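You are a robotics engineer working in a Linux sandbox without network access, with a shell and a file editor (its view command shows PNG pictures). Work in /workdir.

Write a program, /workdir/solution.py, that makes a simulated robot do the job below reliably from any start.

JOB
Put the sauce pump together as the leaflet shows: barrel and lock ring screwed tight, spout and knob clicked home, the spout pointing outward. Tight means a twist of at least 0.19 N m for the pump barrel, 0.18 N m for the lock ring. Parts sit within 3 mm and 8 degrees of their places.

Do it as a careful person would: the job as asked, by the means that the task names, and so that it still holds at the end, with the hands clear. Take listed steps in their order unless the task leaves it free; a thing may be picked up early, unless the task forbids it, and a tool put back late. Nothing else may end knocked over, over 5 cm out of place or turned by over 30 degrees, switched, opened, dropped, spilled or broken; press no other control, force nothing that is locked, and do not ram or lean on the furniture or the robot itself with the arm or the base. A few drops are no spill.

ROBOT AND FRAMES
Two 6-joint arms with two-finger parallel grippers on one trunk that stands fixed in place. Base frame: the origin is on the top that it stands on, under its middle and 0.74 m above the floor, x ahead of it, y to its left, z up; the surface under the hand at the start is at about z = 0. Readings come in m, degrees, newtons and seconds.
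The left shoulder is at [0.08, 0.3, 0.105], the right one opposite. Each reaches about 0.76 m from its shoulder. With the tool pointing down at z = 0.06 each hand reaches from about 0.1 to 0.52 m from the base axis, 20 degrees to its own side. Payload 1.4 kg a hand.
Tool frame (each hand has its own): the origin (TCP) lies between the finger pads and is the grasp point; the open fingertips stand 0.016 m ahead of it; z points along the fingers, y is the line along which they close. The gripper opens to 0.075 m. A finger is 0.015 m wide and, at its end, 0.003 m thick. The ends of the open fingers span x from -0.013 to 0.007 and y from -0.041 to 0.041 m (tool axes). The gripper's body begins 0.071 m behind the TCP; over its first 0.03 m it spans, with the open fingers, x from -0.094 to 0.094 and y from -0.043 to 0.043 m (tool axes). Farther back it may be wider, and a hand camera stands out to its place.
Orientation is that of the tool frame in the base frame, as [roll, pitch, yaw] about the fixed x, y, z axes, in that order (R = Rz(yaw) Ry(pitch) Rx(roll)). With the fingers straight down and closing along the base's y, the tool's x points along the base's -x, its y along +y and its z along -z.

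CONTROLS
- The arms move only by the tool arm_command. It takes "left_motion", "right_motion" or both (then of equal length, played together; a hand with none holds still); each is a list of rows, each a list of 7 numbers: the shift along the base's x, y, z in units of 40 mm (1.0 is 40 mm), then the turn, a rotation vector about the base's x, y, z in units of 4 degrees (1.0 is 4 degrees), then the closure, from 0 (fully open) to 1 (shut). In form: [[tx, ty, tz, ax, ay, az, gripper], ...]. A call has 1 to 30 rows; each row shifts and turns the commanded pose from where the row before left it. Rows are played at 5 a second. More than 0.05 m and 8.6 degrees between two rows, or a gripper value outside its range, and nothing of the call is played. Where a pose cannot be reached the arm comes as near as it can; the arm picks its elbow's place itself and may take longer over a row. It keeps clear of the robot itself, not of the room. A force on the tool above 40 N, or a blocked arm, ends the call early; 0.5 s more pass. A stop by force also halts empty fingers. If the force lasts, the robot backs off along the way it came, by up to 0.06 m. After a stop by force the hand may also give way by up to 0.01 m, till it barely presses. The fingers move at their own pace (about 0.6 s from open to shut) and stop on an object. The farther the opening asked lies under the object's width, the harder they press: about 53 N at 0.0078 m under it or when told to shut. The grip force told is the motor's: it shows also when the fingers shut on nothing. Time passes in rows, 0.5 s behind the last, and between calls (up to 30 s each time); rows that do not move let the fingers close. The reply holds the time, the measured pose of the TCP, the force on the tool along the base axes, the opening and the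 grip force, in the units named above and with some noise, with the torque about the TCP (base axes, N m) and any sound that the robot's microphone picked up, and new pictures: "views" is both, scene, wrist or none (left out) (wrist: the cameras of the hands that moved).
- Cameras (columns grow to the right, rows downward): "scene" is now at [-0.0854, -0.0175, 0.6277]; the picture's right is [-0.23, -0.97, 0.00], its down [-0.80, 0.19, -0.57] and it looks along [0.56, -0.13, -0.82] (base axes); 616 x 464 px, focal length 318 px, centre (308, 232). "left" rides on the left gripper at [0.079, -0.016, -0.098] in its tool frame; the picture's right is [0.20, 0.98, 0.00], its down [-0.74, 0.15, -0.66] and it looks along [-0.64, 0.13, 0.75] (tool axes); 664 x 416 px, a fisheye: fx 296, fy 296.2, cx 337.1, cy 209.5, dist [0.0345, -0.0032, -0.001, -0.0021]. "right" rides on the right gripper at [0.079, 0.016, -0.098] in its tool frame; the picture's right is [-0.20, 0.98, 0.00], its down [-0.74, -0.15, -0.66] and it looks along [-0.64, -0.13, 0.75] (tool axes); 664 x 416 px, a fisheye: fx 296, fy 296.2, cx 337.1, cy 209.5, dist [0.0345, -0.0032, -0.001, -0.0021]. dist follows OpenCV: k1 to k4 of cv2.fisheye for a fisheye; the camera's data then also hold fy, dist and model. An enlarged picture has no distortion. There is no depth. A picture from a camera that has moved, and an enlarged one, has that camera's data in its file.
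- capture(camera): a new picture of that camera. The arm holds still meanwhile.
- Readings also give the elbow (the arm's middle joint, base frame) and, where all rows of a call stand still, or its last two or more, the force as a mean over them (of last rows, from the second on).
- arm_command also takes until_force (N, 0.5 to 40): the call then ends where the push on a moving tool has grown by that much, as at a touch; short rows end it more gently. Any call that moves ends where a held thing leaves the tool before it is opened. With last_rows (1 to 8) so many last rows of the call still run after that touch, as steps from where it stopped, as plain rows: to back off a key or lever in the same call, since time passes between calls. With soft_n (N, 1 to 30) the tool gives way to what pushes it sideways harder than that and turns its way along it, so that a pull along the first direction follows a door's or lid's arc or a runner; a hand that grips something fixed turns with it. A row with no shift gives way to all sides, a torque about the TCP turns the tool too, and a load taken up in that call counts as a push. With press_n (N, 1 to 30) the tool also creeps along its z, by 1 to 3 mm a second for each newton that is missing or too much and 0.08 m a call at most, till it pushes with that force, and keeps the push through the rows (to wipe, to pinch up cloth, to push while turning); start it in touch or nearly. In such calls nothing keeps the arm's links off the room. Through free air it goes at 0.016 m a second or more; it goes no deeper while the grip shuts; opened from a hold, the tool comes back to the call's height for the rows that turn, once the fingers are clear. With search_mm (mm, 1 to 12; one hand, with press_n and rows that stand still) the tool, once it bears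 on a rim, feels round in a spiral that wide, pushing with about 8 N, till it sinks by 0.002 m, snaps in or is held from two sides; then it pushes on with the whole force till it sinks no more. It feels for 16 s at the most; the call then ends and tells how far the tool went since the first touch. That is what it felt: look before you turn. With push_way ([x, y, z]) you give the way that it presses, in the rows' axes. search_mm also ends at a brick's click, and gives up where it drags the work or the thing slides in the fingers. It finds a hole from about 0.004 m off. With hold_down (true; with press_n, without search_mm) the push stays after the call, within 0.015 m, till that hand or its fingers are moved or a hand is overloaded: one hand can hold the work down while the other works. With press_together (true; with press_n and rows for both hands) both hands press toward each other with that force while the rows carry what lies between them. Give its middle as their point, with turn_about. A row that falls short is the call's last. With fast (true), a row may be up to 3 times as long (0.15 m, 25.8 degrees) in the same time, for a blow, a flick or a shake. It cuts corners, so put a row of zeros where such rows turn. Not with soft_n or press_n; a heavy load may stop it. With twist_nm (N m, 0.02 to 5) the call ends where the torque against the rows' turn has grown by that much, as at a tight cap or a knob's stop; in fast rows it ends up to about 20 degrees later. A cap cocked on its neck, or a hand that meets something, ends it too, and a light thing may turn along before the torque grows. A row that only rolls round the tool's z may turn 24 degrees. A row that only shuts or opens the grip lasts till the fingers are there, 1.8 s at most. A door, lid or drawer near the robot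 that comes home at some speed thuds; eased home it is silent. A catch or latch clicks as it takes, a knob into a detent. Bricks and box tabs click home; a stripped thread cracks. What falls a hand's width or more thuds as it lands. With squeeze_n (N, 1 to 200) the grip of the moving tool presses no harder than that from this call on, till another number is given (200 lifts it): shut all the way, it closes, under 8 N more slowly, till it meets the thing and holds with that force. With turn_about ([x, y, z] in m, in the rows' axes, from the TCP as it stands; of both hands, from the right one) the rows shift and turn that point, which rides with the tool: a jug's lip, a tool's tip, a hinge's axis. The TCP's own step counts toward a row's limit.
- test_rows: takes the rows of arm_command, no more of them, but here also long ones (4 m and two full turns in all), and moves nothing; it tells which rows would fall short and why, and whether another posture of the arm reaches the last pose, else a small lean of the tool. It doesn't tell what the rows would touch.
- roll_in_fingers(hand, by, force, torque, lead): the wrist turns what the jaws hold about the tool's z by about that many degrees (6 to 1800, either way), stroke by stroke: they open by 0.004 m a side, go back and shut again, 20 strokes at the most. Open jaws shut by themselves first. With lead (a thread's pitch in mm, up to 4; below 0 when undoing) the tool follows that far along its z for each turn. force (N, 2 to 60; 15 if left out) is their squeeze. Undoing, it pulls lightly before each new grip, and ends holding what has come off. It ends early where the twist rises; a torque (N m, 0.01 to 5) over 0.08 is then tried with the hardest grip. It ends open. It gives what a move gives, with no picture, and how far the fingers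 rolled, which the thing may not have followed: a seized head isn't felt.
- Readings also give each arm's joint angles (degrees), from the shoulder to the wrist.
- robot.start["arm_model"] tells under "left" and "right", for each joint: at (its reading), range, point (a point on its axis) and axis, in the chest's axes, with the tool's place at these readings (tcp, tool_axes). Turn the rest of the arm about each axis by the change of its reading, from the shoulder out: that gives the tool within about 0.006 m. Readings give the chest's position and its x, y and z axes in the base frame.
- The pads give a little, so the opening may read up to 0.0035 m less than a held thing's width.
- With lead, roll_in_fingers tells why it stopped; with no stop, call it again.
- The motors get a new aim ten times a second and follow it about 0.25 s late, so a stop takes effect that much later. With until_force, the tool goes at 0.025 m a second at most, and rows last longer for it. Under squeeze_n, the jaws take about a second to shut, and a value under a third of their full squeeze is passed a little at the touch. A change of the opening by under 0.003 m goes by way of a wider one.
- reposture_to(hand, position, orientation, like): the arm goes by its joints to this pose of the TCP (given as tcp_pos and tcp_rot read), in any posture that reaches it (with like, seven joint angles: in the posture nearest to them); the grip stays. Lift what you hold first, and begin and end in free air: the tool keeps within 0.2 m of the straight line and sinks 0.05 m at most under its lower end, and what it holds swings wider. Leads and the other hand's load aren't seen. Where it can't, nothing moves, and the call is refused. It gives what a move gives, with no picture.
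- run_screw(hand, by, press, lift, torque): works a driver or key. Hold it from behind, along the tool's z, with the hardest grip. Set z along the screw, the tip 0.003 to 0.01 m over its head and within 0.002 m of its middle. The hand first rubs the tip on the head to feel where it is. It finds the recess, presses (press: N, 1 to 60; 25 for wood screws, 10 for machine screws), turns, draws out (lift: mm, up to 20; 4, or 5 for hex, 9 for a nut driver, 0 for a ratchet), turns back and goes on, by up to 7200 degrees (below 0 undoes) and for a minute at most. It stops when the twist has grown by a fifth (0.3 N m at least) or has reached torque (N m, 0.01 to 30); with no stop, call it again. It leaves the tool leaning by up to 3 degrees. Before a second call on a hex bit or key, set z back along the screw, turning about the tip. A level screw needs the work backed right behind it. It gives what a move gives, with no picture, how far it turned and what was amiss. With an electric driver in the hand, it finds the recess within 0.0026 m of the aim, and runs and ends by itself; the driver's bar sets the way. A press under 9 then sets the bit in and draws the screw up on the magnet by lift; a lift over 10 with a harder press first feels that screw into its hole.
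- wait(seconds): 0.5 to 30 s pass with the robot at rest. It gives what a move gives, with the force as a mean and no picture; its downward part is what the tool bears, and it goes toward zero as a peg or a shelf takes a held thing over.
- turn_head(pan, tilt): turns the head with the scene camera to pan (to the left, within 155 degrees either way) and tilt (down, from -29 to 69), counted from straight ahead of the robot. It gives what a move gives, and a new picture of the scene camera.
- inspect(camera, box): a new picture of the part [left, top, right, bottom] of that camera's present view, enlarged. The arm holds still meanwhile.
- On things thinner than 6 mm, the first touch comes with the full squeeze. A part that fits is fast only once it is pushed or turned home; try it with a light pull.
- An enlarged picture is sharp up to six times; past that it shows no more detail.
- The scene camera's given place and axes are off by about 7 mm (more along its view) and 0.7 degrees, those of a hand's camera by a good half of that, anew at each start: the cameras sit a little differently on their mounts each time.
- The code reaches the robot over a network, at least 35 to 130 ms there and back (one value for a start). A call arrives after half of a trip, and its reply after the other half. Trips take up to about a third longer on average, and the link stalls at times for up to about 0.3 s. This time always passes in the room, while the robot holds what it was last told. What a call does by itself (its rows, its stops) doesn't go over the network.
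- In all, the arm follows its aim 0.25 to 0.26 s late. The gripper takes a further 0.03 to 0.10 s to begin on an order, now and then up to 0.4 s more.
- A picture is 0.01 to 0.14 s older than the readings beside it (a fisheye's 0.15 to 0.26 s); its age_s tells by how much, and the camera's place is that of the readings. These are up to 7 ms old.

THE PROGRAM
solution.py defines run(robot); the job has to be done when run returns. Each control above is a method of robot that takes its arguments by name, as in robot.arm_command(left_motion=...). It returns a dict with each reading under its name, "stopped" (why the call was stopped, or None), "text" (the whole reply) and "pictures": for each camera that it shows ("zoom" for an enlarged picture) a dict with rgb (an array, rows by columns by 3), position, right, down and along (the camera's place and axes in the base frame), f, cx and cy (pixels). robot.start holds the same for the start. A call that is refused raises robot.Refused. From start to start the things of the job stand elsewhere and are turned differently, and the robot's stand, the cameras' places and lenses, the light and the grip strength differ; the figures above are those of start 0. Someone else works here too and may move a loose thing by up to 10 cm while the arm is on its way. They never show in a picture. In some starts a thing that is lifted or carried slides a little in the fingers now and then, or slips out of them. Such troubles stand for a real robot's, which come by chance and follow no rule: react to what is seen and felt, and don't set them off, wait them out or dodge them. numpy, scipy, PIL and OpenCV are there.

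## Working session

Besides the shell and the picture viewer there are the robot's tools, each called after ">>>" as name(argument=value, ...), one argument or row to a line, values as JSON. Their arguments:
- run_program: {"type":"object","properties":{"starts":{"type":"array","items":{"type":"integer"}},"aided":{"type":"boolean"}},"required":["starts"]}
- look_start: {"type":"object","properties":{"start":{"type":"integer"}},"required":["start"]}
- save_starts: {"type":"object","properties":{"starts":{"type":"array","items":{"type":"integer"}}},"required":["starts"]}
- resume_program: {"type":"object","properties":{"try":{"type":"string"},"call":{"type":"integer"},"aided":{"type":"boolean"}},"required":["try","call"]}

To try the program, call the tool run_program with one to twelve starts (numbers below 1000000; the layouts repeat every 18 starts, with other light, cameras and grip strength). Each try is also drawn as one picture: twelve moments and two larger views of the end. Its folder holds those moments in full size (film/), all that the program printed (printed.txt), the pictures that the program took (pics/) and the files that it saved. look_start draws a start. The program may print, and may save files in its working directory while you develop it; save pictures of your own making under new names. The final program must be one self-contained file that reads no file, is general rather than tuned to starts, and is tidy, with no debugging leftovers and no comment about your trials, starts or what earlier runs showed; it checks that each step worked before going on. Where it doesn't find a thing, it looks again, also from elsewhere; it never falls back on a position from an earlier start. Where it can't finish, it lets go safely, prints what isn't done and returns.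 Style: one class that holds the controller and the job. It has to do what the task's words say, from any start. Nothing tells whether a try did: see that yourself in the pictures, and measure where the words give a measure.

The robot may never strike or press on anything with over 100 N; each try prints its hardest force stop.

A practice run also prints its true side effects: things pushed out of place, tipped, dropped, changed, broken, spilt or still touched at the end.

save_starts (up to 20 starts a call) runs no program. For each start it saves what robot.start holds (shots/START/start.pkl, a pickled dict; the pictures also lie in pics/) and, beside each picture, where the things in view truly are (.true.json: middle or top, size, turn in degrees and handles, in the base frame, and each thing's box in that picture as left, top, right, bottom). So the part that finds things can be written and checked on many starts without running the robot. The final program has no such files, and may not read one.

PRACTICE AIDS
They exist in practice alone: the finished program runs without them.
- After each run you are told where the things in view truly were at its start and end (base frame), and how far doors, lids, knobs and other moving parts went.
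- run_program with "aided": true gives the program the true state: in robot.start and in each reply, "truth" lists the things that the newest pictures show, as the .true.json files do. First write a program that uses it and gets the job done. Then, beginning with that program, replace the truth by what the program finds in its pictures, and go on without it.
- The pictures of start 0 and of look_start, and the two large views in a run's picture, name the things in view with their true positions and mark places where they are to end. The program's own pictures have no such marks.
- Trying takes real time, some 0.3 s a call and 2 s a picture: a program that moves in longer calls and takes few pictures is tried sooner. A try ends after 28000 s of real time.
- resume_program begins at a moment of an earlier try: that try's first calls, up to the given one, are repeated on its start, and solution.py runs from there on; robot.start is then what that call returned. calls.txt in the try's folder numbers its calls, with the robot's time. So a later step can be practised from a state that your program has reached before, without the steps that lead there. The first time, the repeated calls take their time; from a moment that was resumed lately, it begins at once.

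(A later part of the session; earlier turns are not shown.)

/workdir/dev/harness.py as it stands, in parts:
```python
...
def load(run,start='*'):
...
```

```bash
cd /workdir && cat src/30_shapes* src/40_vision*
```

```text
# ---------------------------------------------------------------- shapes

Block = namedtuple("Block", "radius low high edges bevel x half")
Shape = namedtuple("Shape", "colour blocks bores pipe wire", defaults=((), (), None, None))


def block(radius, low, high, edges="", bevel=0, x=0, half=(0, 0)):
    """An upright cylinder, or a plate with round corners, in mm. Its edges that show in pictures are named
    by letters: t for top, b for bottom, s for sides. It narrows by bevel at the top, or widens if that is below 0."""
    return Block(radius * MM, low * MM, high * MM, edges, bevel * MM, x * MM, np.array(half) * MM)


def pipe(*knots):
    """A bent rod in the x-z plane through knots (x, z, radius) in mm, as a chain of balls."""
    knots = np.array(knots) * MM
    run = np.r_[0, np.cumsum(norm(np.diff(knots[:, :2], axis=0)))]
    x, z, radius = (np.interp(np.linspace(0, run[-1], int(run[-1] / 0.003) + 1), run, k) for k in knots.T)
    return np.c_[x, 0 * x, z, radius]


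def coil(radius, wire, turns, heights):
    """A spring whose wire passes these heights after these turns, in mm, as a chain of balls."""
    along = np.arange(turns[0], turns[-1], 1 / 32)
    return MM * np.c_[radius * np.cos(2 * np.pi * along), radius * np.sin(2 * np.pi * along),
                      np.interp(along, turns, heights), np.full(len(along), wire)]


def block_distance(b, points):
    out_x, out_y = np.abs(points[..., 0] - b.x) - b.half[0], np.abs(points[..., 1]) - b.half[1]
    narrowing = np.sign(b.bevel) * np.clip(points[..., 2] - b.high + abs(b.bevel), 0, abs(b.bevel))
    side = np.hypot(np.maximum(out_x, 0), np.maximum(out_y, 0)) - b.radius + narrowing
    end = np.maximum(b.low - points[..., 2], points[..., 2] - b.high)
    return np.hypot(np.maximum(side, 0), np.maximum(end, 0)) + np.minimum(np.maximum(side, end), 0)


def distance(shape, points):
    """How far points, given in the shape's frame, lie outside it; below 0 inside."""
    d = np.full(points.shape[:-1], 1.0)
    for b in shape.blocks:
        d = np.minimum(d, block_distance(b, points))
    for b in shape.bores:
        wider = b._replace(low=b.low - MM, high=b.high + MM, bevel=b.bevel - MM * (b.bevel < 0))
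        d = np.maximum(d, -block_distance(wider, points))
    if shape.pipe is not None:
        squares = (points ** 2).sum(-1)[..., None] - 2 * points @ shape.pipe[:, :3].T + (shape.pipe[:, :3] ** 2).sum(1)
        d = np.minimum(d, (np.sqrt(np.abs(squares)) - shape.pipe[:, 3]).min(-1))
    return d


def rim(b, z, spacing):
    """Points and tangents round a block at height z."""
    count = 4 * max(5, int(np.pi * b.radius / 2 / spacing)) if not b.half.any() else 4 * max(1, int(b.radius / spacing))
    angles = (np.arange(count) + 0.5) * 2 * np.pi / count
    out = np.c_[np.cos(angles), np.sin(angles)]
    points, normals = [np.sign(out) * b.half + b.radius * out], [out]
    for axis, side in product((0, 1), (-1, 1)):
        run = np.arange(spacing / 2 - b.half[1 - axis], b.half[1 - axis], spacing)[:, None]
        normals.append(np.tile(side * np.eye(2)[axis], (len(run), 1)))
        points.append(normals[-1] * (b.half + b.radius) + run * np.eye(2)[1 - axis])
    points, normals = np.vstack(points) + (b.x, 0), np.vstack(normals)
    return np.c_[points, np.full(len(points), z)], np.c_[-normals[:, 1], normals[:, 0], np.zeros(len(points))]


def flanks(b, eye, spacing):
    """The upright lines along which a block's side turns away from the eye."""
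    heights = np.arange(b.low + spacing / 2, b.high, spacing)
    for corner, side in product(product((-1, 1), repeat=2), (-1, 1)):
        centre = b.half * corner + (b.x, 0)
        to_eye = eye[:2] - centre
        angle = np.arctan2(to_eye[1], to_eye[0]) + side * np.arccos(b.radius / max(norm(to_eye), b.radius))
        out = np.array([np.cos(angle), np.sin(angle)])
        if (out * corner > 0).all():
            yield np.c_[np.tile(centre + b.radius * out, (len(heights), 1)), heights], np.tile(UP, (len(heights), 1))


def pipe_outline(chain, eye):
    centres, radii = chain[:, :3], chain[:, 3:]
    if len(chain) == 1:
        view = unit(eye - centres[0])
        across = unit(np.cross(view, (0.3, 1, 0)))
        out = rotation(np.linspace(0, 2 * np.pi, 40, endpoint=False)[:, None] * view) @ across
        return [(centres + radii * out, np.cross(view, out))]
    along = unit(np.gradient(centres, axis=0))
    return [(centres + side * radii * unit(np.cross(along, eye - centres)), along) for side in (-1, 1)]


def sight_steps(points, eye, reach=150):
    """Points on the lines from points toward the eye, up to reach in mm."""
    return points[:, None] + unit(eye - points)[:, None] * np.r_[1:30:1.5, 30:reach:3][:, None] * MM


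def outline(shape, eye, spacing=0.0025):
    """Points and tangents of the shape's edges that are seen from eye, all in the shape's frame."""
    if shape.wire is not None:
        return tuple(np.vstack(column) for column in zip(*pipe_outline(shape.wire, eye)))
    lines = [] if shape.pipe is None else pipe_outline(shape.pipe, eye)
    for b in (*shape.blocks, *shape.bores):
        rims = {("b", b.radius, b.low), ("t", b.radius, b.high - abs(b.bevel)), ("t", b.radius - b.bevel, b.high)}
        lines += [rim(b._replace(radius=radius), z, spacing) for letter, radius, z in sorted(rims) if letter in b.edges]
        lines += flanks(b, eye, spacing) if "s" in b.edges else []
    points, tangents = (np.vstack(column) for column in zip(*lines))
    seen = (distance(shape, sight_steps(points, eye)).min(1) > -0.2 * MM) & (np.abs(distance(shape, points)) < 0.5 * MM)
    return points[seen], tangents[seen]


def joint_outline(solids, eye, spacing=0.0025):
    """As outline, for several (shape, pose) that hide each other."""
    lines = []
    for k, (shape, T) in enumerate(solids):
        points, tangents = outline(shape, apply(inverse(T), eye), spacing)
        points, tangents = apply(T, points), tangents @ T[:3, :3].T
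        seen = distance_to(solids[:k] + solids[k + 1:], sight_steps(points, eye)).min(1) > 0.1 * MM
        lines.append((points[seen], tangents[seen]))
    return tuple(np.vstack(column) for column in zip(*lines))


def surface(shape, spacing=0.006):
    """Points all over the shape."""
    points = []
    for b in shape.blocks:
        points += [rim(b, z, spacing)[0] for z in np.linspace(b.low, b.high, int((b.high - b.low) / spacing) + 2)]
        for inset in np.arange(spacing, b.radius + b.half[1], spacing):
            inner = b._replace(radius=max(b.radius - inset, 0), half=b.half - max(inset - b.radius, 0))
            points.append(rim(inner, b.high, 1.5 * spacing)[0])
    if shape.pipe is not None:
        ways = unit(np.array([way for way in product((-1, 0, 1), repeat=3) if any(way)], float))
        points.append((shape.pipe[::2, None, :3] + shape.pipe[::2, None, 3:] * ways).reshape(-1, 3))
    points = np.vstack(points)
    points = points[distance(shape, points) < 0.5 * MM]
    return points[np.unique(np.round(points / (0.6 * spacing)), axis=0, return_index=True)[1]]


def extent(shape):
    """The radius round the origin within which the shape lies."""
    reaches = [np.hypot(abs(b.x) + norm(b.half) + b.radius, b.high) for b in shape.blocks]
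    return max(reaches + ([] if shape.pipe is None else list(norm(shape.pipe[:, :3]) + shape.pipe[:, 3])))


def distance_to(solids, points):
    """How far points lie from the nearest of the solids, each a (shape, pose); at least 0.02 if far."""
    d = np.full(points.shape[:-1], 0.02)
    for shape, T in solids:
        near = norm(points - T[:3, 3]) < extent(shape) + 0.02
        if near.any():
            d[near] = np.minimum(d[near], distance(shape, apply(inverse(T), points[near])))
    return d


def floor_distance(solids, points):
    """How far points lie outside the patches of bench that the standing solids take up."""
    d = np.full(points.shape[:-1], 1.0)
    for shape, T in solids:
        local = apply(inverse(T), points) * (1, 1, 0)
        for b in shape.blocks:
            d = np.minimum(d, block_distance(b._replace(low=-1, high=1), local)) if b.low < 0.01 else d
        d = d if shape.blocks else np.minimum(d, norm(local) - shape.pipe[0, 3])
    return d


def rod_distance(points, a, b, radius):
    along = np.clip((points - a) @ (b - a) / ((b - a) @ (b - a)), 0, 1)
    return norm(points - a - along[..., None] * (b - a)) - radius


def outside(*gaps):
    """The distance from a box-like solid, given the gaps to it along its three axes."""
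    return np.sqrt(sum(np.maximum(gap, 0) ** 2 for gap in gaps)) + np.minimum(np.maximum.reduce(gaps), 0)


FINGER_TIP = 0.0165


def finger_distance(points, opening):
    """How far points in the tool frame lie from the fingers, which are flat blades that widen upward."""
    x, y, z = points[..., 0] / MM, (np.abs(points[..., 1]) - opening / 2) / MM, points[..., 2] / MM
    rear, thick = np.interp(z, (-58, -45, -17, 14), (-92, -62, -33, -4.5)), np.interp(z, (-58, -27, -13, 14), (37, 14, 7.6, 3))
    return MM * outside(np.maximum(x - 6.5, 0.7 * (rear - x)), np.maximum(-y, 0.95 * (y - thick)),
                        np.maximum(z - FINGER_TIP / MM, -70 - z))


def body_distance(hand, points):
    """How far points in the tool frame lie from the gripper's rail, motor and camera."""
    rail = outside(*np.moveaxis(np.abs(points - (-0.043, 0, -0.08)) - (0.051, 0.05, 0.02), -1, 0))
    motor = rod_distance(points, np.array([-0.044, 0, -0.1]), WRIST, 0.036)
    camera = np.array([0.084, -0.016 * SIDE[hand], -0.104])
    return np.minimum.reduce([rail, motor, norm(points - camera) - 0.026,
                              rod_distance(points, camera, np.array([0.0, 0.0, -0.125]), 0.016)])


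# ---------------------------------------------------------------- finding shapes in pictures

LAMP_WAY = np.array([-0.6, 0.0, 0.8])
EDGE_DOUBT = 0.1 * MM


def edge_field(rgb, sigma):
    """For each pixel, the doubled direction of its edge as a vector whose length tends to 1.
    Soft shadows hardly count."""
    smooth = blurred(rgb, sigma)
    level = (smooth.mean(-1, keepdims=True) + 30) / 130
    gx, gy = (cv2.Sobel(smooth, -1, k, 1 - k, scale=1 / 8) / level for k in (1, 0))
    xx, xy, yy = (gx * gx).mean(-1), (gx * gy).mean(-1), (gy * gy).mean(-1)
    slope = np.sqrt(xx + yy) + 1e-6
    crest = np.maximum(slope - 0.9 * blurred(np.minimum(slope, 5 / sigma), 2.5 * sigma), 0) ** 2
    return np.dstack([xx - yy, 2 * xy]) * (crest / (crest + (0.8 / sigma) ** 2) / slope ** 2)[..., None]


def edge_normals(picture, points, tangents):
    pixels = project(picture, points)
    along = unit(project(picture, points + 1e-4 * tangents) - pixels)
    return pixels, np.stack([-along[..., 1], along[..., 0]], -1)


def agreement(field, pixels, normals):
    """From -1 to 1: how well the picture's edges run across these normals at these pixels."""
    doubled = np.stack([normals[..., 0] ** 2 - normals[..., 1] ** 2, 2 * normals[..., 0] * normals[..., 1]], -1)
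    return np.nan_to_num((sample(field, pixels) * doubled).sum(-1))


def pixels_per_metre(picture, point):
    return picture["f"] / norm(point - picture["pose"][:3, 3])


def nearest_edges(picture, points, tangents, reach):
    """Rays to the edges next to outline points, and weights from 0 to 1 for how plain these are."""
    pixels, normals = edge_normals(picture, points, tangents)
    span = max(2.0, reach * pixels_per_metre(picture, points.mean(0)))
    step = max(0.5, span / 8)
    offsets = np.arange(-10, 11) * step
    strips = sample(blurred(picture["rgb"], max(0.8, step)), pixels[:, None] + offsets[:, None] * normals[:, None])
    slope = norm(strips[:, 2:] - strips[:, :-2]) / (strips[:, 1:-1].mean(-1) + 30) * 40 / min(step, 1)
    slope = np.nan_to_num(slope)
    left, middle, right = slope[:, :-2], slope[:, 1:-1], slope[:, 2:]
    plain = np.where((middle > left) & (middle >= right), middle / (middle + 3), 0)
    best = np.arange(len(points)), np.argmax(plain * np.exp(-(offsets[2:-2] / span) ** 2), 1)
    peak = 0.5 * (left - right)[best] / np.minimum((left - 2 * middle + right)[best], -1e-6)
    found = pixels + (offsets[2:-2][best[1]] + step * np.clip(peak, -0.5, 0.5))[:, None] * normals
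    return sight_lines(picture, found), plain[best] ** 2


def seen_outline(picture, shape, T, hidden=None, spacing=0.0025):
    """The outline that the picture should show of a shape, or a list of solids, at T, in the base frame."""
    eye = picture["pose"][:3, 3]
    points, tangents = (outline if isinstance(shape, Shape) else joint_outline)(shape, apply(inverse(T), eye), spacing)
    points, tangents = apply(T, points), tangents @ T[:3, :3].T
    pixels = project(picture, points)
    keep = ((pixels > 3) & (pixels < np.array(picture["rgb"].shape[1::-1]) - 3)).all(1)
    if hidden is not None:
        keep[keep] = hidden(sight_steps(points[keep], eye, 260)).min(1) > 0.3 * MM
    return points[keep], tangents[keep]


def polish(picture, shape, T, pivot, spread, hidden=None, x=np.zeros(6), reaches=(1.2 * MM, 0.7 * MM, 0.5 * MM)):
    """Moves the shape from T, along and about the axes of pivot, onto the edges nearest to it."""
    def move(x):
        return pivot @ nudge(x) @ inverse(pivot)

    for reach in reaches:
        points, tangents = seen_outline(picture, shape, move(x) @ T, hidden)
        if len(points) < 8:
            break
        rays, weights = nearest_edges(picture, points, tangents, reach)
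        depth, back = norm(points - picture["pose"][:3, 3]), inverse(move(x))

        def misses(x):
            M = move(x) @ back
            return off_line(picture["pose"], apply(M, points), tangents @ M[:3, :3].T, rays) * depth

        trust = weights ** 2 * min(0.25, 15 / len(points)) / EDGE_DOUBT ** 2
        slopes = np.stack([(misses(x + 0.01 * step) - misses(x)) / 0.01 for step in np.diag(spread)])
        for _ in range(5):
            left = misses(x)
            weighted = slopes * trust / (1 + (left / (0.3 * reach)) ** 2)
            x = x - spread * np.linalg.solve(weighted @ slopes.T + np.eye(6), weighted @ left + x / spread)
    return x


def fit_score(picture, shape, T, hidden=None):
    """How well the shape's outline at T lies on edges, from -1 to 1; 0 if it is out of sight."""
    points, tangents = seen_outline(picture, shape, T, hidden)
    if len(points) < 12:
        return 0.0
    sigma = max(1.0, 0.2 * MM * pixels_per_metre(picture, T[:3, 3]))
    return agreement(cached_field(picture, sigma, sigma / 2), *edge_normals(picture, points, tangents)).mean()


def cached_field(picture, sigma, spread):
    key = (round(sigma * 2) / 2, 2 ** (round(2 * np.log2(spread)) / 2))
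    fields = picture.setdefault("fields", {})
    if key not in fields:
        fields[key] = blurred(edge_field(picture["rgb"], key[0]), key[1])
    return fields[key]


def locate(picture, shape, T, pivot, spread, hidden=None):
    """The pose of a shape that stands near T, give or take spread along and about the axes of pivot,
    with its fit_score."""
    spread = np.maximum(spread, 1e-6)
    points, tangents = seen_outline(picture, shape, T, hidden)
    if len(points) < 12:
        return T, 0.0
    thin = slice(None, None, len(points) // 120 + 1)
    normals, local = edge_normals(picture, points, tangents)[1][thin], apply(inverse(pivot), points)[thin]
    scale, chance = pixels_per_metre(picture, points.mean(0)), np.random.default_rng(0)
    sway = np.r_[np.ones(3), np.full(3, norm(local).mean())] * spread
    trials = np.zeros((1, 6))
    for blur, jitter in ((1.0 * MM, 1.3), (0.7 * MM, 1.5 * MM / sway), (0.4 * MM, 0.7 * MM / sway), (0.25 * MM, 0.3 * MM / sway)):
        jitter = jitter if len(trials) == 1 else np.minimum(jitter, 0.4)
        trials = np.vstack([trials, trials[chance.integers(len(trials), size=2000)] + chance.normal(size=(2000, 6)) * jitter])
        moved = np.einsum("kij,nj->kni", rotation(trials[:, 3:] * spread[3:]), local) + (trials[:, :3] * spread[:3])[:, None]
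        field = cached_field(picture, max(1.0, 0.2 * MM * scale), max(0.7, blur * scale))
        score = agreement(field, project(picture, moved, inverse(pivot) @ picture["pose"]), normals).mean(1)
        trials = trials[np.argsort(-score * np.exp(-0.01 * (trials ** 2).sum(1)))[:int(80 * blur / MM)]]
    T = pivot @ nudge(polish(picture, shape, T, pivot, spread, hidden, trials[0] * spread)) @ inverse(pivot) @ T
    return T, fit_score(picture, shape, T, hidden)


def colour_masks(picture, spots):
    """Where the picture has each look of the parts, judged against the bench, which most spots show."""
    if "masks" not in picture:
        bench = np.nanmedian(sample(picture["rgb"], project(picture, spots[::7])), 0)
        rgb = (picture["rgb"] / bench).astype(np.float32)
        r, g, b = np.moveaxis(blurred(rgb, 0.8) + 0.05, -1, 0)
        grey, mm = rgb.mean(-1), MM * pixels_per_metre(picture, spots.mean(0))
        masks = {"red": r > 1.7 * np.maximum(g, b), "yellow": (g > 1.9 * b) & (r > g) & (r < 1.7 * g),
                 "green": (g > 1.35 * r) & (g > 1.15 * b), "black": grey < 0.5}
        steel = ~np.any(list(masks.values()), 0)
        masks.update(steel=steel, white=steel & (grey > 0.9 * blurred(grey, 25 * mm)) & (grey > 0.85),
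                     wire=blurred(np.abs(grey - blurred(grey, 1.5 * mm)), 3 * mm) > 0.035)
        picture["masks"] = {colour: mask.astype(np.float32) for colour, mask in masks.items()}
    return picture["masks"]


def colour_probes(shape):
    """Points at which a picture from above shows the shape's colour."""
    b = next(b for b in shape.blocks if not b.half.any())
    return rim(b._replace(radius=b.radius - 2.5 * MM), b.high, 0.01)[0]


def round_core(shape):
    """The part of a shape that looks the same however it is turned."""
    blocks, bores = ([b for b in group if not b.half.any() and b.x == 0] for group in (shape.blocks, shape.bores))
    return shape._replace(blocks=blocks, bores=bores, wire=None)


def candidates(picture, shape, spots, solids, count):
    """The likeliest of the spots (x, y, 0) for a standing shape, well apart, best first."""
    probes, core, eye = colour_probes(shape), round_core(shape), picture["pose"][:3, 3]
    mask = colour_masks(picture, spots)[shape.colour]
    colour = np.nan_to_num(sample(mask, project(picture, spots[:, None] + probes))).mean(1)
    keep = colour > 0.3
    keep[keep] = floor_distance(solids, spots[keep]) > 0.7 * norm(surface(core)[:, :2]).max()
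    spots, score = spots[keep], np.minimum(colour[keep] / 0.7, 1)
    if not len(spots):
        return []
    field = cached_field(picture, 1.0, max(0.7, 0.7 * MM * pixels_per_metre(picture, spots.mean(0))))
    cells = np.floor(spots[:, 0] / 0.06) * 100 + np.floor(spots[:, 1] / 0.06)
    for inside in (cells == cell for cell in np.unique(cells)):
        middle = spots[inside].mean(0)
        points, tangents = outline(core, eye - middle, 0.005)
        normals = edge_normals(picture, points + middle, tangents)[1]
        score[inside] *= agreement(field, project(picture, spots[inside, None] + points), normals).mean(1)
    best = []
    while len(best) < count and score.max() > 0.1:
        spot = spots[score.argmax()]
        score[norm(spots - spot) < 0.008] = 0
        if (distance_to(solids, sight_steps(spot + probes, eye)).min(1) > 0).mean() > 0.4:
            best.append(spot)
    return best


def best_heading(picture, shape, spot):
    """The standing pose at this spot whose turn fits the picture best."""
    field = cached_field(picture, 1.0, max(0.7, 1.2 * MM * pixels_per_metre(picture, spot)))
    points, tangents = outline(shape, UP, 0.005)
    poses = [standing(*spot, yaw) for yaw in np.arange(0, 360, 2) * DEG]
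    return max(poses, key=lambda T: agreement(field, *edge_normals(picture, apply(T, points), tangents @ T[:3, :3].T)).mean())


def mosaic(whole, tiles, f=1200.0):
    """Enlarged pictures of one camera joined into one, all as bright as its whole picture."""
    picture = {"pose": whole["pose"], "f": f, "cx": 0.96 * f, "cy": 0.52 * f}
    size = (int(1.92 * f), int(1.06 * f))
    total, weight = np.zeros((*size[::-1], 3), np.float32), np.full((*size[::-1], 1), 1e-6, np.float32)
    for tile in tiles:
        height, width = tile["rgb"].shape[:2]
        grid = np.array(list(product(range(10, width, 20), range(10, height, 20))), float)
        same = (grid - (tile["cx"], tile["cy"])) * whole["f"] / tile["f"] + (whole["cx"], whole["cy"])
        gain = np.nanmedian((sample(whole["rgb"], same) + 1) / (sample(tile["rgb"], grid) + 1), 0).astype(np.float32)
        k = f / tile["f"]
        onto = np.array([[k, 0, picture["cx"] - 0.5 - k * (tile["cx"] - 0.5)], [0, k, picture["cy"] - 0.5 - k * (tile["cy"] - 0.5)]])
        inner = np.pad(np.ones((height - 2, width - 2), np.uint8), 1)
        fade = cv2.warpAffine(cv2.distanceTransform(inner, cv2.DIST_L1, 3), onto, size)[..., None]
        total += fade * gain * cv2.warpAffine(tile["rgb"], onto, size, borderMode=cv2.BORDER_REPLICATE)
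        weight += fade
    return dict(picture, rgb=total / weight)


def standing_spread(shape, shift, turn):
    """The doubt in the pose of a shape that stands flat on the bench; a spring's turn is hard to tell."""
    round_shape = all(b.x == 0 for b in shape.blocks) and (shape.pipe is None or len(shape.pipe) == 1)
    return np.array([shift, shift, 0, 0, 0, 25 * DEG if shape.wire is not None else 0 if round_shape else turn])


def shaded(eye, points, blockers, radius):
    """Which points on the bench are hidden from the eye by balls of this radius round the blockers."""
    return cKDTree(unit(blockers - eye)).query(unit(points - eye))[0] < radius / norm(blockers - eye).mean()


def find_ball(picture, shape, spots, solids):
    """A ball is known by the glint of the lamps in it, whose size goes with its own."""
    radius, eye, grey = shape.pipe[0, 3], picture["pose"][:3, 3], picture["rgb"].mean(-1)
    window = 2 * int(0.008 * pixels_per_metre(picture, spots.mean(0))) + 1
    around = cv2.medianBlur(np.clip(grey, 1, 255).astype(np.uint8), min(window, 99)).astype(np.float32)
    bench = np.nanmedian(sample(grey, project(picture, spots[::7])))
    hot = ((blurred(grey, 0.7) > 1.45 * around + 10) & (around > 0.45 * bench) & (around < 1.15 * bench)).astype(np.uint8)
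    count, blobs, _, centres = cv2.connectedComponentsWithStats(cv2.dilate(hot, np.ones((3, 3))))
    found, areas = [(None, 0.0)], np.bincount(blobs[hot > 0], minlength=count)
    for area, pixel, peak in zip(areas[1:], centres[1:] + 0.5, maximum(grey / around, blobs, range(1, count))):
        mirror = radius * unit(unit(eye - on_plane(picture, pixel)) + LAMP_WAY)
        glint = on_plane(picture, pixel, radius + mirror[2])
        T = standing(*(glint - mirror)[:2])
        likely = np.exp(-3 * np.log((area + 0.1) / (0.35 * (radius * pixels_per_metre(picture, glint)) ** 2)) ** 2)
        if (peak > 1.9 and likely > 0.3 and norm(spots - T[:3, 3]).min() < 3 * MM and floor_distance(solids, T[None, :3, 3]) > 0.6 * radius
                and distance_to(solids, sight_steps(glint[None], eye)).min() > 1.5 * MM):
            T, score = locate(picture, shape, T, T, standing_spread(shape, 0.6 * MM, 0), lambda points: distance_to(solids, points))
            found.append((T, (score + 0.2) * likely))
    return max(found, key=lambda f: f[1])


def find_standing(picture, shape, spots, solids):
    """The best pose for a shape that stands at one of the spots among solids, and a score up to 1."""
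    if not shape.blocks:
        return find_ball(picture, shape, spots, solids)
    found, spread = [(None, 0.0)], standing_spread(shape, 1.5 * MM, 3 * DEG)
    for spot in candidates(picture, shape, spots, solids, 5):
        T = best_heading(picture, shape, spot) if spread[5] else standing(*spot)
        found.append(locate(picture, shape, T, T, spread, lambda points: distance_to(solids, points)))
    return max(found, key=lambda f: f[1])


def leaflet_walls(picture, frame):
    """Points on the leaflets, which stand behind the tape frame and lean back."""
    xs, ys = frame[0] + frame[3] / 2 + np.arange(0.008, 0.2, 0.002), np.arange(-0.9, 0.9, 0.015)
    bench = np.median(sample(picture["rgb"], project(picture, tape_line(frame * (1, 1, 1, 0.7, 0.7))[0])), 0)
    light = np.nan_to_num(sample(picture["rgb"], project(picture, np.array([[(x, y, 0) for x in xs] for y in ys]))) / bench).min(-1)
    rise = light[:, 6:50] - light[:, :44]
    paper = median_filter((rise.max(1) > 0.2) & (np.percentile(light[:, 50:], 70, axis=1) > 1.1), 7)
    edge, points = xs[3 + np.argmax(rise > 0.5 * rise.max(1, keepdims=True), 1)], []
    sheets, count = label(paper | binary_closing(paper, np.ones(8)))
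    for sheet in (sheets == k + 1 for k in range(count)):
        on = sheet & paper
        slope = np.clip(siegelslopes(edge[on], ys[on])[0], -0.06, 0.06) if on.sum() > 3 else 0.0
        front = np.percentile(edge[on] - slope * ys[on], 30)
        points += [(front + slope * y + 0.5 * z, y, z) for y in ys[sheet] for z in np.arange(0, 0.28, 0.015)]
    return np.reshape(points, (-1, 3))


def bench_spots(frame, walls):
    """Places where a part may stand: before the leaflets, and not in the next kit's frame on the right."""
    xs, ys = np.arange(-0.05, frame[0] + 0.25, 0.002), np.arange(-0.6, 0.6, 0.002)
    feet = walls[walls[:, 2] == 0]
    ends = [feet[np.abs(feet[:, 1] - y) < 0.01, 0].min(initial=1.0) - 0.008 for y in ys]
    spots = np.array([(x, y, 0.0) for y, end in zip(ys, ends) for x in xs[xs < end]])
    next_frame = (spots[:, 1] < frame[1] - 0.38) & (spots[:, 0] > frame[0] - 0.125)
    return spots[~next_frame & (floor_distance(FIXTURES, spots) > 0)]


def next_kit(frame):
    """Points over the parts of the next kit, which are all low."""
    return np.array(list(product(frame[0] + np.arange(-0.13, 0.15, 0.02), frame[1] - np.arange(0.39, 0.8, 0.02), (0.02, 0.05))))
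```

```bash
cd /workdir && cat dev/rig.py && ls runs | tail -20
```

```text
"""dev only: logging, checkpoints and resuming"""
import sys,os,time,glob,pickle,traceback
sys.path[:0]=['/workdir','/workdir/dev']
import pump
from pump import *
from harness import Logged,rundir
np.set_printoptions(precision=2,suppress=True,linewidth=220)
P=PumpAssembler
def overlay(p,shape,T,size=360,label=''):
    eye=p['pose'][:3,3];u=project(p,apply(T,outline(shape,apply(inverse(T),eye))[0]))
    h,w=p['rgb'].shape[:2];v=u.clip(0,[w,h]);c=(v.max(0)+v.min(0))/2;k=max(np.ptp(v,axis=0).max()*0.7,20)
    a=size/2/k;M=np.array([[a,0,size/2-(c[0]-.5)*a-.5],[0,a,size/2-(c[1]-.5)*a-.5]])
    im=cv2.warpAffine(p['rgb'],M,(size,size),flags=cv2.INTER_CUBIC).clip(0,255).astype(np.uint8)
    for v in (u-c)*a+size/2-.5: cv2.circle(im,tuple(int(x*16) for x in np.clip(v,-99,999)),14,(0,255,255),-1,cv2.LINE_AA,4)
    cv2.putText(im,label,(3,14),0,.45,(255,255,0),1,cv2.LINE_AA)
    return im
class Rig(P):
    def __init__(s,robot,resume=None):
        s.robot=Logged(robot);P.__init__(s,s.robot);s.out=open('log.txt','w');s.skip=0;s.step=0;s.notes=[];s.quiet=False;s.poses={}
        if resume:
            d=rundir(resume[0],resume[2] if len(resume)>2 else '*')
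            n,state,lens=pickle.load(open(f'{d}/cp_{resume[1]}.pkl','rb'))
            s.__dict__.update(state);s.robot.n=n;s.skip,s.step=s.step,0
            drift=max(norm(np.array(robot.start[h+'_tcp_pos'])-s.state[h+'_tcp_pos']) for h in SIDE)
            s.state=robot.start;s.robot.start=dict(robot.start,pictures=lens);print('resumed at',n,'drift',drift)
    def say(s,*a): print(f'[{s.robot.n}]',*a,file=s.out,flush=True)
    def checkpoint(s,name):
        st={k:v for k,v in s.__dict__.items() if k not in('robot','out','poses')};st['state']={k:v for k,v in s.state.items() if k!='pictures'}
        lens={c:dict(p,rgb=np.zeros(np.shape(p['rgb'])[:2],bool)) for c,p in s.robot.start['pictures'].items()}
        pickle.dump((s.robot.n,st,lens),open(f'cp_{name}.pkl','wb'));s.say(f'## checkpoint {name} clock {s.state["clock"]} cpu {time.process_time():.0f}')
    def persist(s,step,*a):
        if s.step>=s.skip:
            s.checkpoint('_'.join([step.__name__,*a]).replace('install_','').replace(' ','_'))
            def logged(*a):
                try: step(*a)
                except Trouble as t:
                    s.say('TROUBLE',t,[f.name for f in traceback.extract_tb(t.__traceback__)][1:]);raise
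            ok=P.persist(s,logged,*a)
        else: ok=True
        s.step+=1;return ok
    def call(s,name,**k):
        r=P.call(s,name,**k)
        if r.get('stopped') or r.get('heard') or 'search_mm' in k:
            s.say('   !',{a:b for a,b in k.items() if 'motion' not in a},[l[:150] for l in r['text'].split('\n') if not l.startswith(('left_','right_','clock','chest','head','truth'))])
        return r
    def picture(s,camera,box=None):
        p=P.picture(s,camera,box);p['n']=s.robot.n
        s.poses[s.robot.n]=dict(pose=p['pose'],parts=dict(s.parts),fitted=dict(s.fitted),site=s.site,load=dict(s.load),tools={h:s.tool(h) for h in SIDE},widths={h:s.width(h) for h in SIDE})
        return p
    def show(s,h,label=''):
        st=s.state;s.say(label,f'p {s.tool(h)[:3,3]*1e3} F {st.get(h+"_mean force",st[h+"_force"])} M {st[h+"_moment"]} w {st[h+"_width"]*1e3:.1f}')
    def report(s,picture,name,T,U,sc):
        s.say(f'  fit {name} {sc:.2f} at {U[:3,3]*1e3} d {(U-T)[:3,3]*1e3} w {rotation_vector(U[:3,:3]@T[:3,:3].T)/DEG}')
        cv2.imwrite(f'fit_{s.robot.n:04d}_{name.replace(" ","_")}.jpg',overlay(picture,SHAPES[name],U,label=f'{s.robot.n} {name} {sc:.2f}')[...,::-1])
    def fit(s,picture,name,T,spread,pivot=None):
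        U,sc=P.fit(s,picture,name,T,spread,pivot)
        if not s.quiet: s.report(picture,name,T,U,sc)
        return U,sc
    def fit_widely(s,picture,name,T,*a):
        s.quiet=True;U,sc=P.fit_widely(s,picture,name,T,*a);s.quiet=False;s.report(picture,name,T,U,sc);return U,sc
    def fit_pump(s,picture,focus,spread):
        real=pump.locate
        def spy(picture,solids,T,*a):
            U,sc=real(picture,solids,T,*a)
            s.say(f'  pump {sc:.2f} at {U[:3,3]*1e3} {heading(U)/DEG:.1f} d {(apply(U@inverse(T),focus)-focus)*1e3} w {rotation_vector(U[:3,:3]@T[:3,:3].T)/DEG}')
            im=picture['rgb'].clip(0,255).astype(np.uint8)[...,::-1].copy()
            dots=[(seen_outline(picture,solids,U,s.hiding(s.fitted))[0],(255,255,0))]+[(seen_outline(picture,SHAPES[l.name],s.held(h),s.hiding([l.name]))[0],(0,255,0)) for h,l in s.load.items() if l]
            for pts,c in dots:
                for v in project(picture,pts)-.5: cv2.circle(im,tuple(int(x*16) for x in v),14,c,-1,cv2.LINE_AA,4)
            cv2.putText(im,f'{s.robot.n} {sc:.2f}',(3,18),0,.6,(0,255,255),1,cv2.LINE_AA);cv2.imwrite(f'pump_{s.robot.n:04d}.jpg',im)
            return U,sc
        pump.locate=spy
        try: return P.fit_pump(s,picture,focus,spread)
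        finally: pump.locate=real
    def find(s,picture,name,spots):
        real=pump.find_standing
        def spy(*a):
            T,sc=real(*a);s.say(f'  find {name} {sc:.2f}','' if T is None else f'{T[:2,3]*1e3} {heading(T)/DEG:.0f}');return T,sc
        pump.find_standing=spy
        try: return P.find(s,picture,name,spots)
        finally: pump.find_standing=real
    def pick(s,h,n,a):
        s.say(f'PICK {n} {h} tilt {180-lean(a.tool)/DEG:.0f} merit {a.merit:.1f} at {a.place[:2,3]*1e3}');P.pick(s,h,n,a)
    def hover_load(s,h,a):
        s.say(f'BRING merit {a.merit:.1f} to {a.place[:3,3]*1e3} q {joints_for(s.arms[h],a.tool)/DEG}');P.hover_load(s,h,a)
    def lower(s,h,n):
        s.say(f'  aligned {(s.held(h)-s.entrance(n))[:3,3]*1e3} lean {lean(s.held(h))/DEG:.1f}');ok=P.lower(s,h,n)
        s.show(h,f'LOWER {n} {ok} {(s.held(h)-s.at_seat(n,SEATS[n].let_go))[:3,3]*1e3} {s.sounds}');return ok
    def turn(s,h,axis,angle,step,**o):
        t=P.turn(s,h,axis,angle,step,**o)
        if o: s.show(h,f'STROKE {h} {t/DEG:.0f} of {angle/DEG:.0f} tilt {180-lean(s.tool(h))/DEG:.0f}')
        return t
    def confirm(s,n):
        try: P.confirm(s,n)
        finally: s.truth({'ring':'lock','second collar':'collar'}.get(n,n),'foot')
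    def truth(s,*names):
        if 'truth' not in s.state: return
        s.picture('scene')
        s.say('  T:',' | '.join(f"{t['name']} {np.array(t['centre'])*1e3} y{t['yaw']} t{t['tilt']} z{np.array(t['foot_top_z'])*1e3}" for t in s.state.get('truth',[]) if any(n in t['name'] for n in names)))
def guarded(job,f=P.assemble):
    try: f(job)
    except Exception: traceback.print_exc(file=sys.stdout);traceback.print_exc(file=job.out)
    job.checkpoint('end');job.robot.extra=job.poses;job.robot.save();print('calls',job.robot.n,'clock',job.state['clock'],'cpu',round(time.process_time()))
022_start0
023_start0
024_start0
025_start0
026_start0
027_start0
028_start0
029_start0
030_start0
031_start0
032_start0
033_start0
034_start0
035_start0
036_start0
036_start1
036_start2
036_start3
036_start4
036_start5
```

```bash
cd /workdir && grep -h "## checkpoint" runs/036_start0/log.txt && awk '/checkpoint ring/,/checkpoint collar/' runs/036_start0/log.txt | cut -c1-260 && cat dev/harness.py
```

```text
[0] ## checkpoint survey clock 0.0 cpu 1
[18] ## checkpoint calibrate_left clock 17.3 cpu 25
[57] ## checkpoint calibrate_right clock 118.6 cpu 33
[98] ## checkpoint lay_foot clock 200.5 cpu 42
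[146] ## checkpoint large_ball clock 297.8 cpu 53
[182] ## checkpoint small_ball clock 354.0 cpu 58
[212] ## checkpoint barrel clock 406.0 cpu 63
[317] ## checkpoint spring clock 607.5 cpu 73
[350] ## checkpoint plunger clock 679.5 cpu 78
[382] ## checkpoint gasket clock 738.7 cpu 83
[413] ## checkpoint lid clock 798.8 cpu 89
[445] ## checkpoint spout clock 862.4 cpu 96
[475] ## checkpoint ring clock 926.1 cpu 101
[593] ## checkpoint collar clock 1169.0 cpu 119
[624] ## checkpoint second_collar clock 1228.3 cpu 127
[654] ## checkpoint knob clock 1284.2 cpu 134
[684] ## checkpoint end clock 1339.3 cpu 141
[475] ## checkpoint ring clock 926.1 cpu 101
[475] PICK ring right tilt 15 merit 3.0 at [ 520.09 -268.47]
[480]   fit ring 0.68 at [ 520.15 -267.55    0.  ] d [0.06 0.92 0.  ] w [-0. -0.  0.]
[488]   fit ring 0.60 at [ 519.41 -265.93   29.4 ] d [-0.31 -0.13  0.04] w [ 0.03  0.11 -0.01]
[488] BRING merit 2.4 to [179.75  19.75 114.  ] q [71.15  9.63 89.85 61.95 -0.69 -0.69]
[491]   fit ring 0.57 at [181.99  17.32 175.05] d [-0.04 -0.27  0.14] w [-0.12  0.02 -0.  ]
[491]   pump 0.74 at [179.64  19.39   0.12] 90.0 d [-0.07 -0.4   0.12] w [ 0.01  0.02 -0.05]
[496]   fit ring 0.58 at [178.95  19.81 153.01] d [-0.03 -0.01  0.05] w [0.01 0.02 0.  ]
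[496]   pump 0.75 at [178.6   19.73   0.08] 90.1 d [-1.07 -0.07  0.08] w [0.02 0.03 0.09]
[499]   aligned [-0.09 -0.53 -0.04] lean 0.1
[500]    ! {'until_force': 6} ["right joints allow a turn about the tool's z of: [120.0, -120.0]", "stopped in row 28 (right hand): the force on the tool changed by as much as was asked; the commanded pose now lies on the row's line, as far along as "]
[500] LOWER ring True [ 1.08 -1.4   0.06]  p [178.98  15.92 133.44] F [0.1, 3.0, 2.7] M [-0.17, 0.14, -0.03] w 48.8
[509]   pump 0.65 at [179.13  19.64   0.17] 89.8 d [-0.73 -0.14  0.17] w [ 0.01 -0.06 -0.25]
[515] STROKE left -179 of -180 tilt 5 p [181.68  20.14 132.57] F [0.48, -1.06, 7.02] M [0.27, 0.18, 0.03] w 49.1
[519]   pump 0.65 at [180.37  20.05   0.1 ] 90.1 d [1.13 0.42 0.1 ] w [-0.   -0.05  0.34]
[525] STROKE left -180 of -180 tilt 6 p [181.52  20.75 130.9 ] F [0.02, -2.14, 7.25] M [0.04, 0.25, 0.02] w 48.9
[529]   pump 0.63 at [180.22  20.4    0.09] 90.0 d [-0.29  0.33  0.09] w [ 0.01 -0.07 -0.11]
[535] STROKE left -180 of -180 tilt 5 p [180.83  20.67 129.39] F [-0.07, -1.59, 7.04] M [-0.04, 0.11, 0.02] w 49.1
[539]   pump 0.66 at [180.17  20.41   0.11] 90.1 d [-0.13  0.01  0.11] w [ 0.   -0.04  0.05]
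[545] STROKE left -180 of -180 tilt 6 p [180.62  20.57 129.29] F [0.76, -1.96, 7.78] M [0.04, 0.18, 0.06] w 49.0
[549]   pump 0.63 at [180.11  20.67   0.03] 90.1 d [-0.17  0.22  0.03] w [ 0.02 -0.06  0.  ]
[555] STROKE left -180 of -180 tilt 6 p [181.26  21.38 127.52] F [0.49, -3.45, 7.44] M [0.74, 0.36, 0.03] w 48.9
[559]   pump 0.64 at [180.69  20.69  -0.06] 90.0 d [ 0.42 -0.03 -0.06] w [ 0.03 -0.08 -0.09]
[565] STROKE left -179 of -180 tilt 6 p [180.86  21.29 126.91] F [-0.15, -2.91, 7.81] M [0.31, 0.21, 0.03] w 49.1
[569]   pump 0.64 at [180.01  20.96   0.04] 90.0 d [-0.81  0.24  0.04] w [ 0.02 -0.07 -0.05]
[576]    ! {'press_n': 7, 'push_way': [0.0, 0.0, -1.0], 'twist_nm': 0.15} ["left joints allow a turn about the tool's z of: [190.0, -50.0]", 'stopped in row 3 (left hand): the torque grew by the amount asked; the commanded pose is now the measured one']
[576] STROKE left -8 of -180 tilt 5 p [177.15  20.22 127.76] F [1.1, -1.8, 2.6] M [0.03, 0.0, -0.19] w 48.7
[580]   pump 0.64 at [177.1   20.49   0.14] 91.4 d [-2.94 -0.53  0.14] w [ 0.03 -0.01  1.47]
[587]    ! {'press_n': 20, 'push_way': [0.0, 0.0, -1.0], 'twist_nm': 0.33} ["left joints allow a turn about the tool's z of: [130.0, -120.0]", 'stopped in row 4 (left hand): the torque grew by the amount asked; the commanded pose is now the measured one']
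[587] STROKE left -3 of -45 tilt 6 p [175.91  22.23 127.78] F [1.0, -1.1, 4.3] M [-0.1, 0.13, -0.03] w 49.1
[592]   pump 0.67 at [178.31  20.96  -0.  ] 91.5 d [ 1.21  0.46 -0.  ] w [0.   0.   0.05]
[592]   fit plunger 0.59 at [178.31  20.94  66.  ] d [ 0.01 -0.01 -0.  ] w [0.11 0.46 0.  ]
[592]   fit lid 0.86 at [178.4   20.83  93.93] d [ 0.09 -0.13 -0.07] w [-0.06  0.08 -0.19]
[592]   fit spout 0.75 at [176.81  78.96  32.  ] d [-0.    0.03  0.  ] w [0.05 0.04 0.21]
[592]   fit ring 0.54 at [178.22  20.97 108.2 ] d [-0.09  0.02  0.2 ] w [ 0.18 -0.43 -0.  ]
[593]   T: valve foot [178.  47.  22.] y92.0 t0 z[ 0. 44.] | lock ring [179.  21. 117.] y93.0 t0 z[108. 127.]
[593] ## checkpoint collar clock 1169.0 cpu 119
"""dev only: logs calls (without pixels) so that runs can be studied offline"""
import os, pickle, json, glob, numpy as np
class Logged:
    def __init__(s,robot,first=0):
        s._r=robot;s.start=robot.start;s.Refused=robot.Refused;s.log=[];s.n=first;s.tag='';s.extra={}
    def __getattr__(s,name):
        f=getattr(s._r,name)
        def g(**k):
            s.n+=1
            r=f(**k)
            e={a:b for a,b in r.items() if a!='pictures'}
            e['pictures']={c:{a:b for a,b in p.items() if a!='rgb'} for c,p in r.get('pictures',{}).items()}
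            s.log.append(dict(n=s.n,name=name,args=k,tag=s.tag,reply=e))
            return r
        return g
    def save(s):
        pickle.dump(dict(log=s.log,extra=s.extra,start={a:b for a,b in s.start.items() if a!='pictures'}),open('log.pkl','wb'))
def rundir(run,start='*'): return glob.glob(f'/workdir/runs/{run:03d}_start{start}')[0]
def load(run,start='*'):
    L=pickle.load(open(rundir(run,start)+'/log.pkl','rb'));L['dir']=rundir(run,start);state=L['start']
    for e in L['log']:
        if 'clock' in e['reply']: state=e['reply']
        e['state']=state
    fs=sorted((f for f in glob.glob(L['dir']+'/pics/*.png') if not os.path.basename(f).startswith('000_')),key=lambda f:int(os.path.basename(f).split('_')[0]))
    es=[e for e in L['log'] if e['reply']['pictures']]
    if len(fs)!=len(es): print('picture count differs',len(fs),len(es))
    for e,f in zip(es[::-1],fs[::-1]): e['file']=f
    return L
def picture(L,e):
    from PIL import Image
    (c,p),=e['reply']['pictures'].items();p=dict(p)
    p['rgb']=np.array(Image.open(e['file']).convert('RGB')).astype(np.float32)
    return p
def pictures(L,prefix=''):
    return [(e,picture(L,e)) for e in L['log'] if e['reply']['pictures'] and e['tag'].startswith(prefix)]
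```

```bash
cd /workdir && ls runs/036_start0 | grep -v "^fit_\|^pump_" && cat runs/036_start0/printed.txt && python3 - <<'E'
import pickle,sys
sys.path[:0]=['/workdir','/workdir/dev']
from harness import *
d=pickle.load(open('runs/036_start0/log.pkl','rb'))
print(type(d), d.keys() if isinstance(d,dict) else len(d))
E
```

```text
calls.txt
cp_barrel.pkl
cp_calibrate_left.pkl
cp_calibrate_right.pkl
cp_collar.pkl
cp_end.pkl
cp_gasket.pkl
cp_knob.pkl
cp_large_ball.pkl
cp_lay_foot.pkl
cp_lid.pkl
cp_plunger.pkl
cp_ring.pkl
cp_second_collar.pkl
cp_small_ball.pkl
cp_spout.pkl
cp_spring.pkl
cp_survey.pkl
film
film.png
log.pkl
log.txt
pics
printed.txt
solution.py
The pump is put together.
calls 684 clock 1339.3 cpu 141
<class 'dict'> dict_keys(['log', 'extra', 'start'])
```

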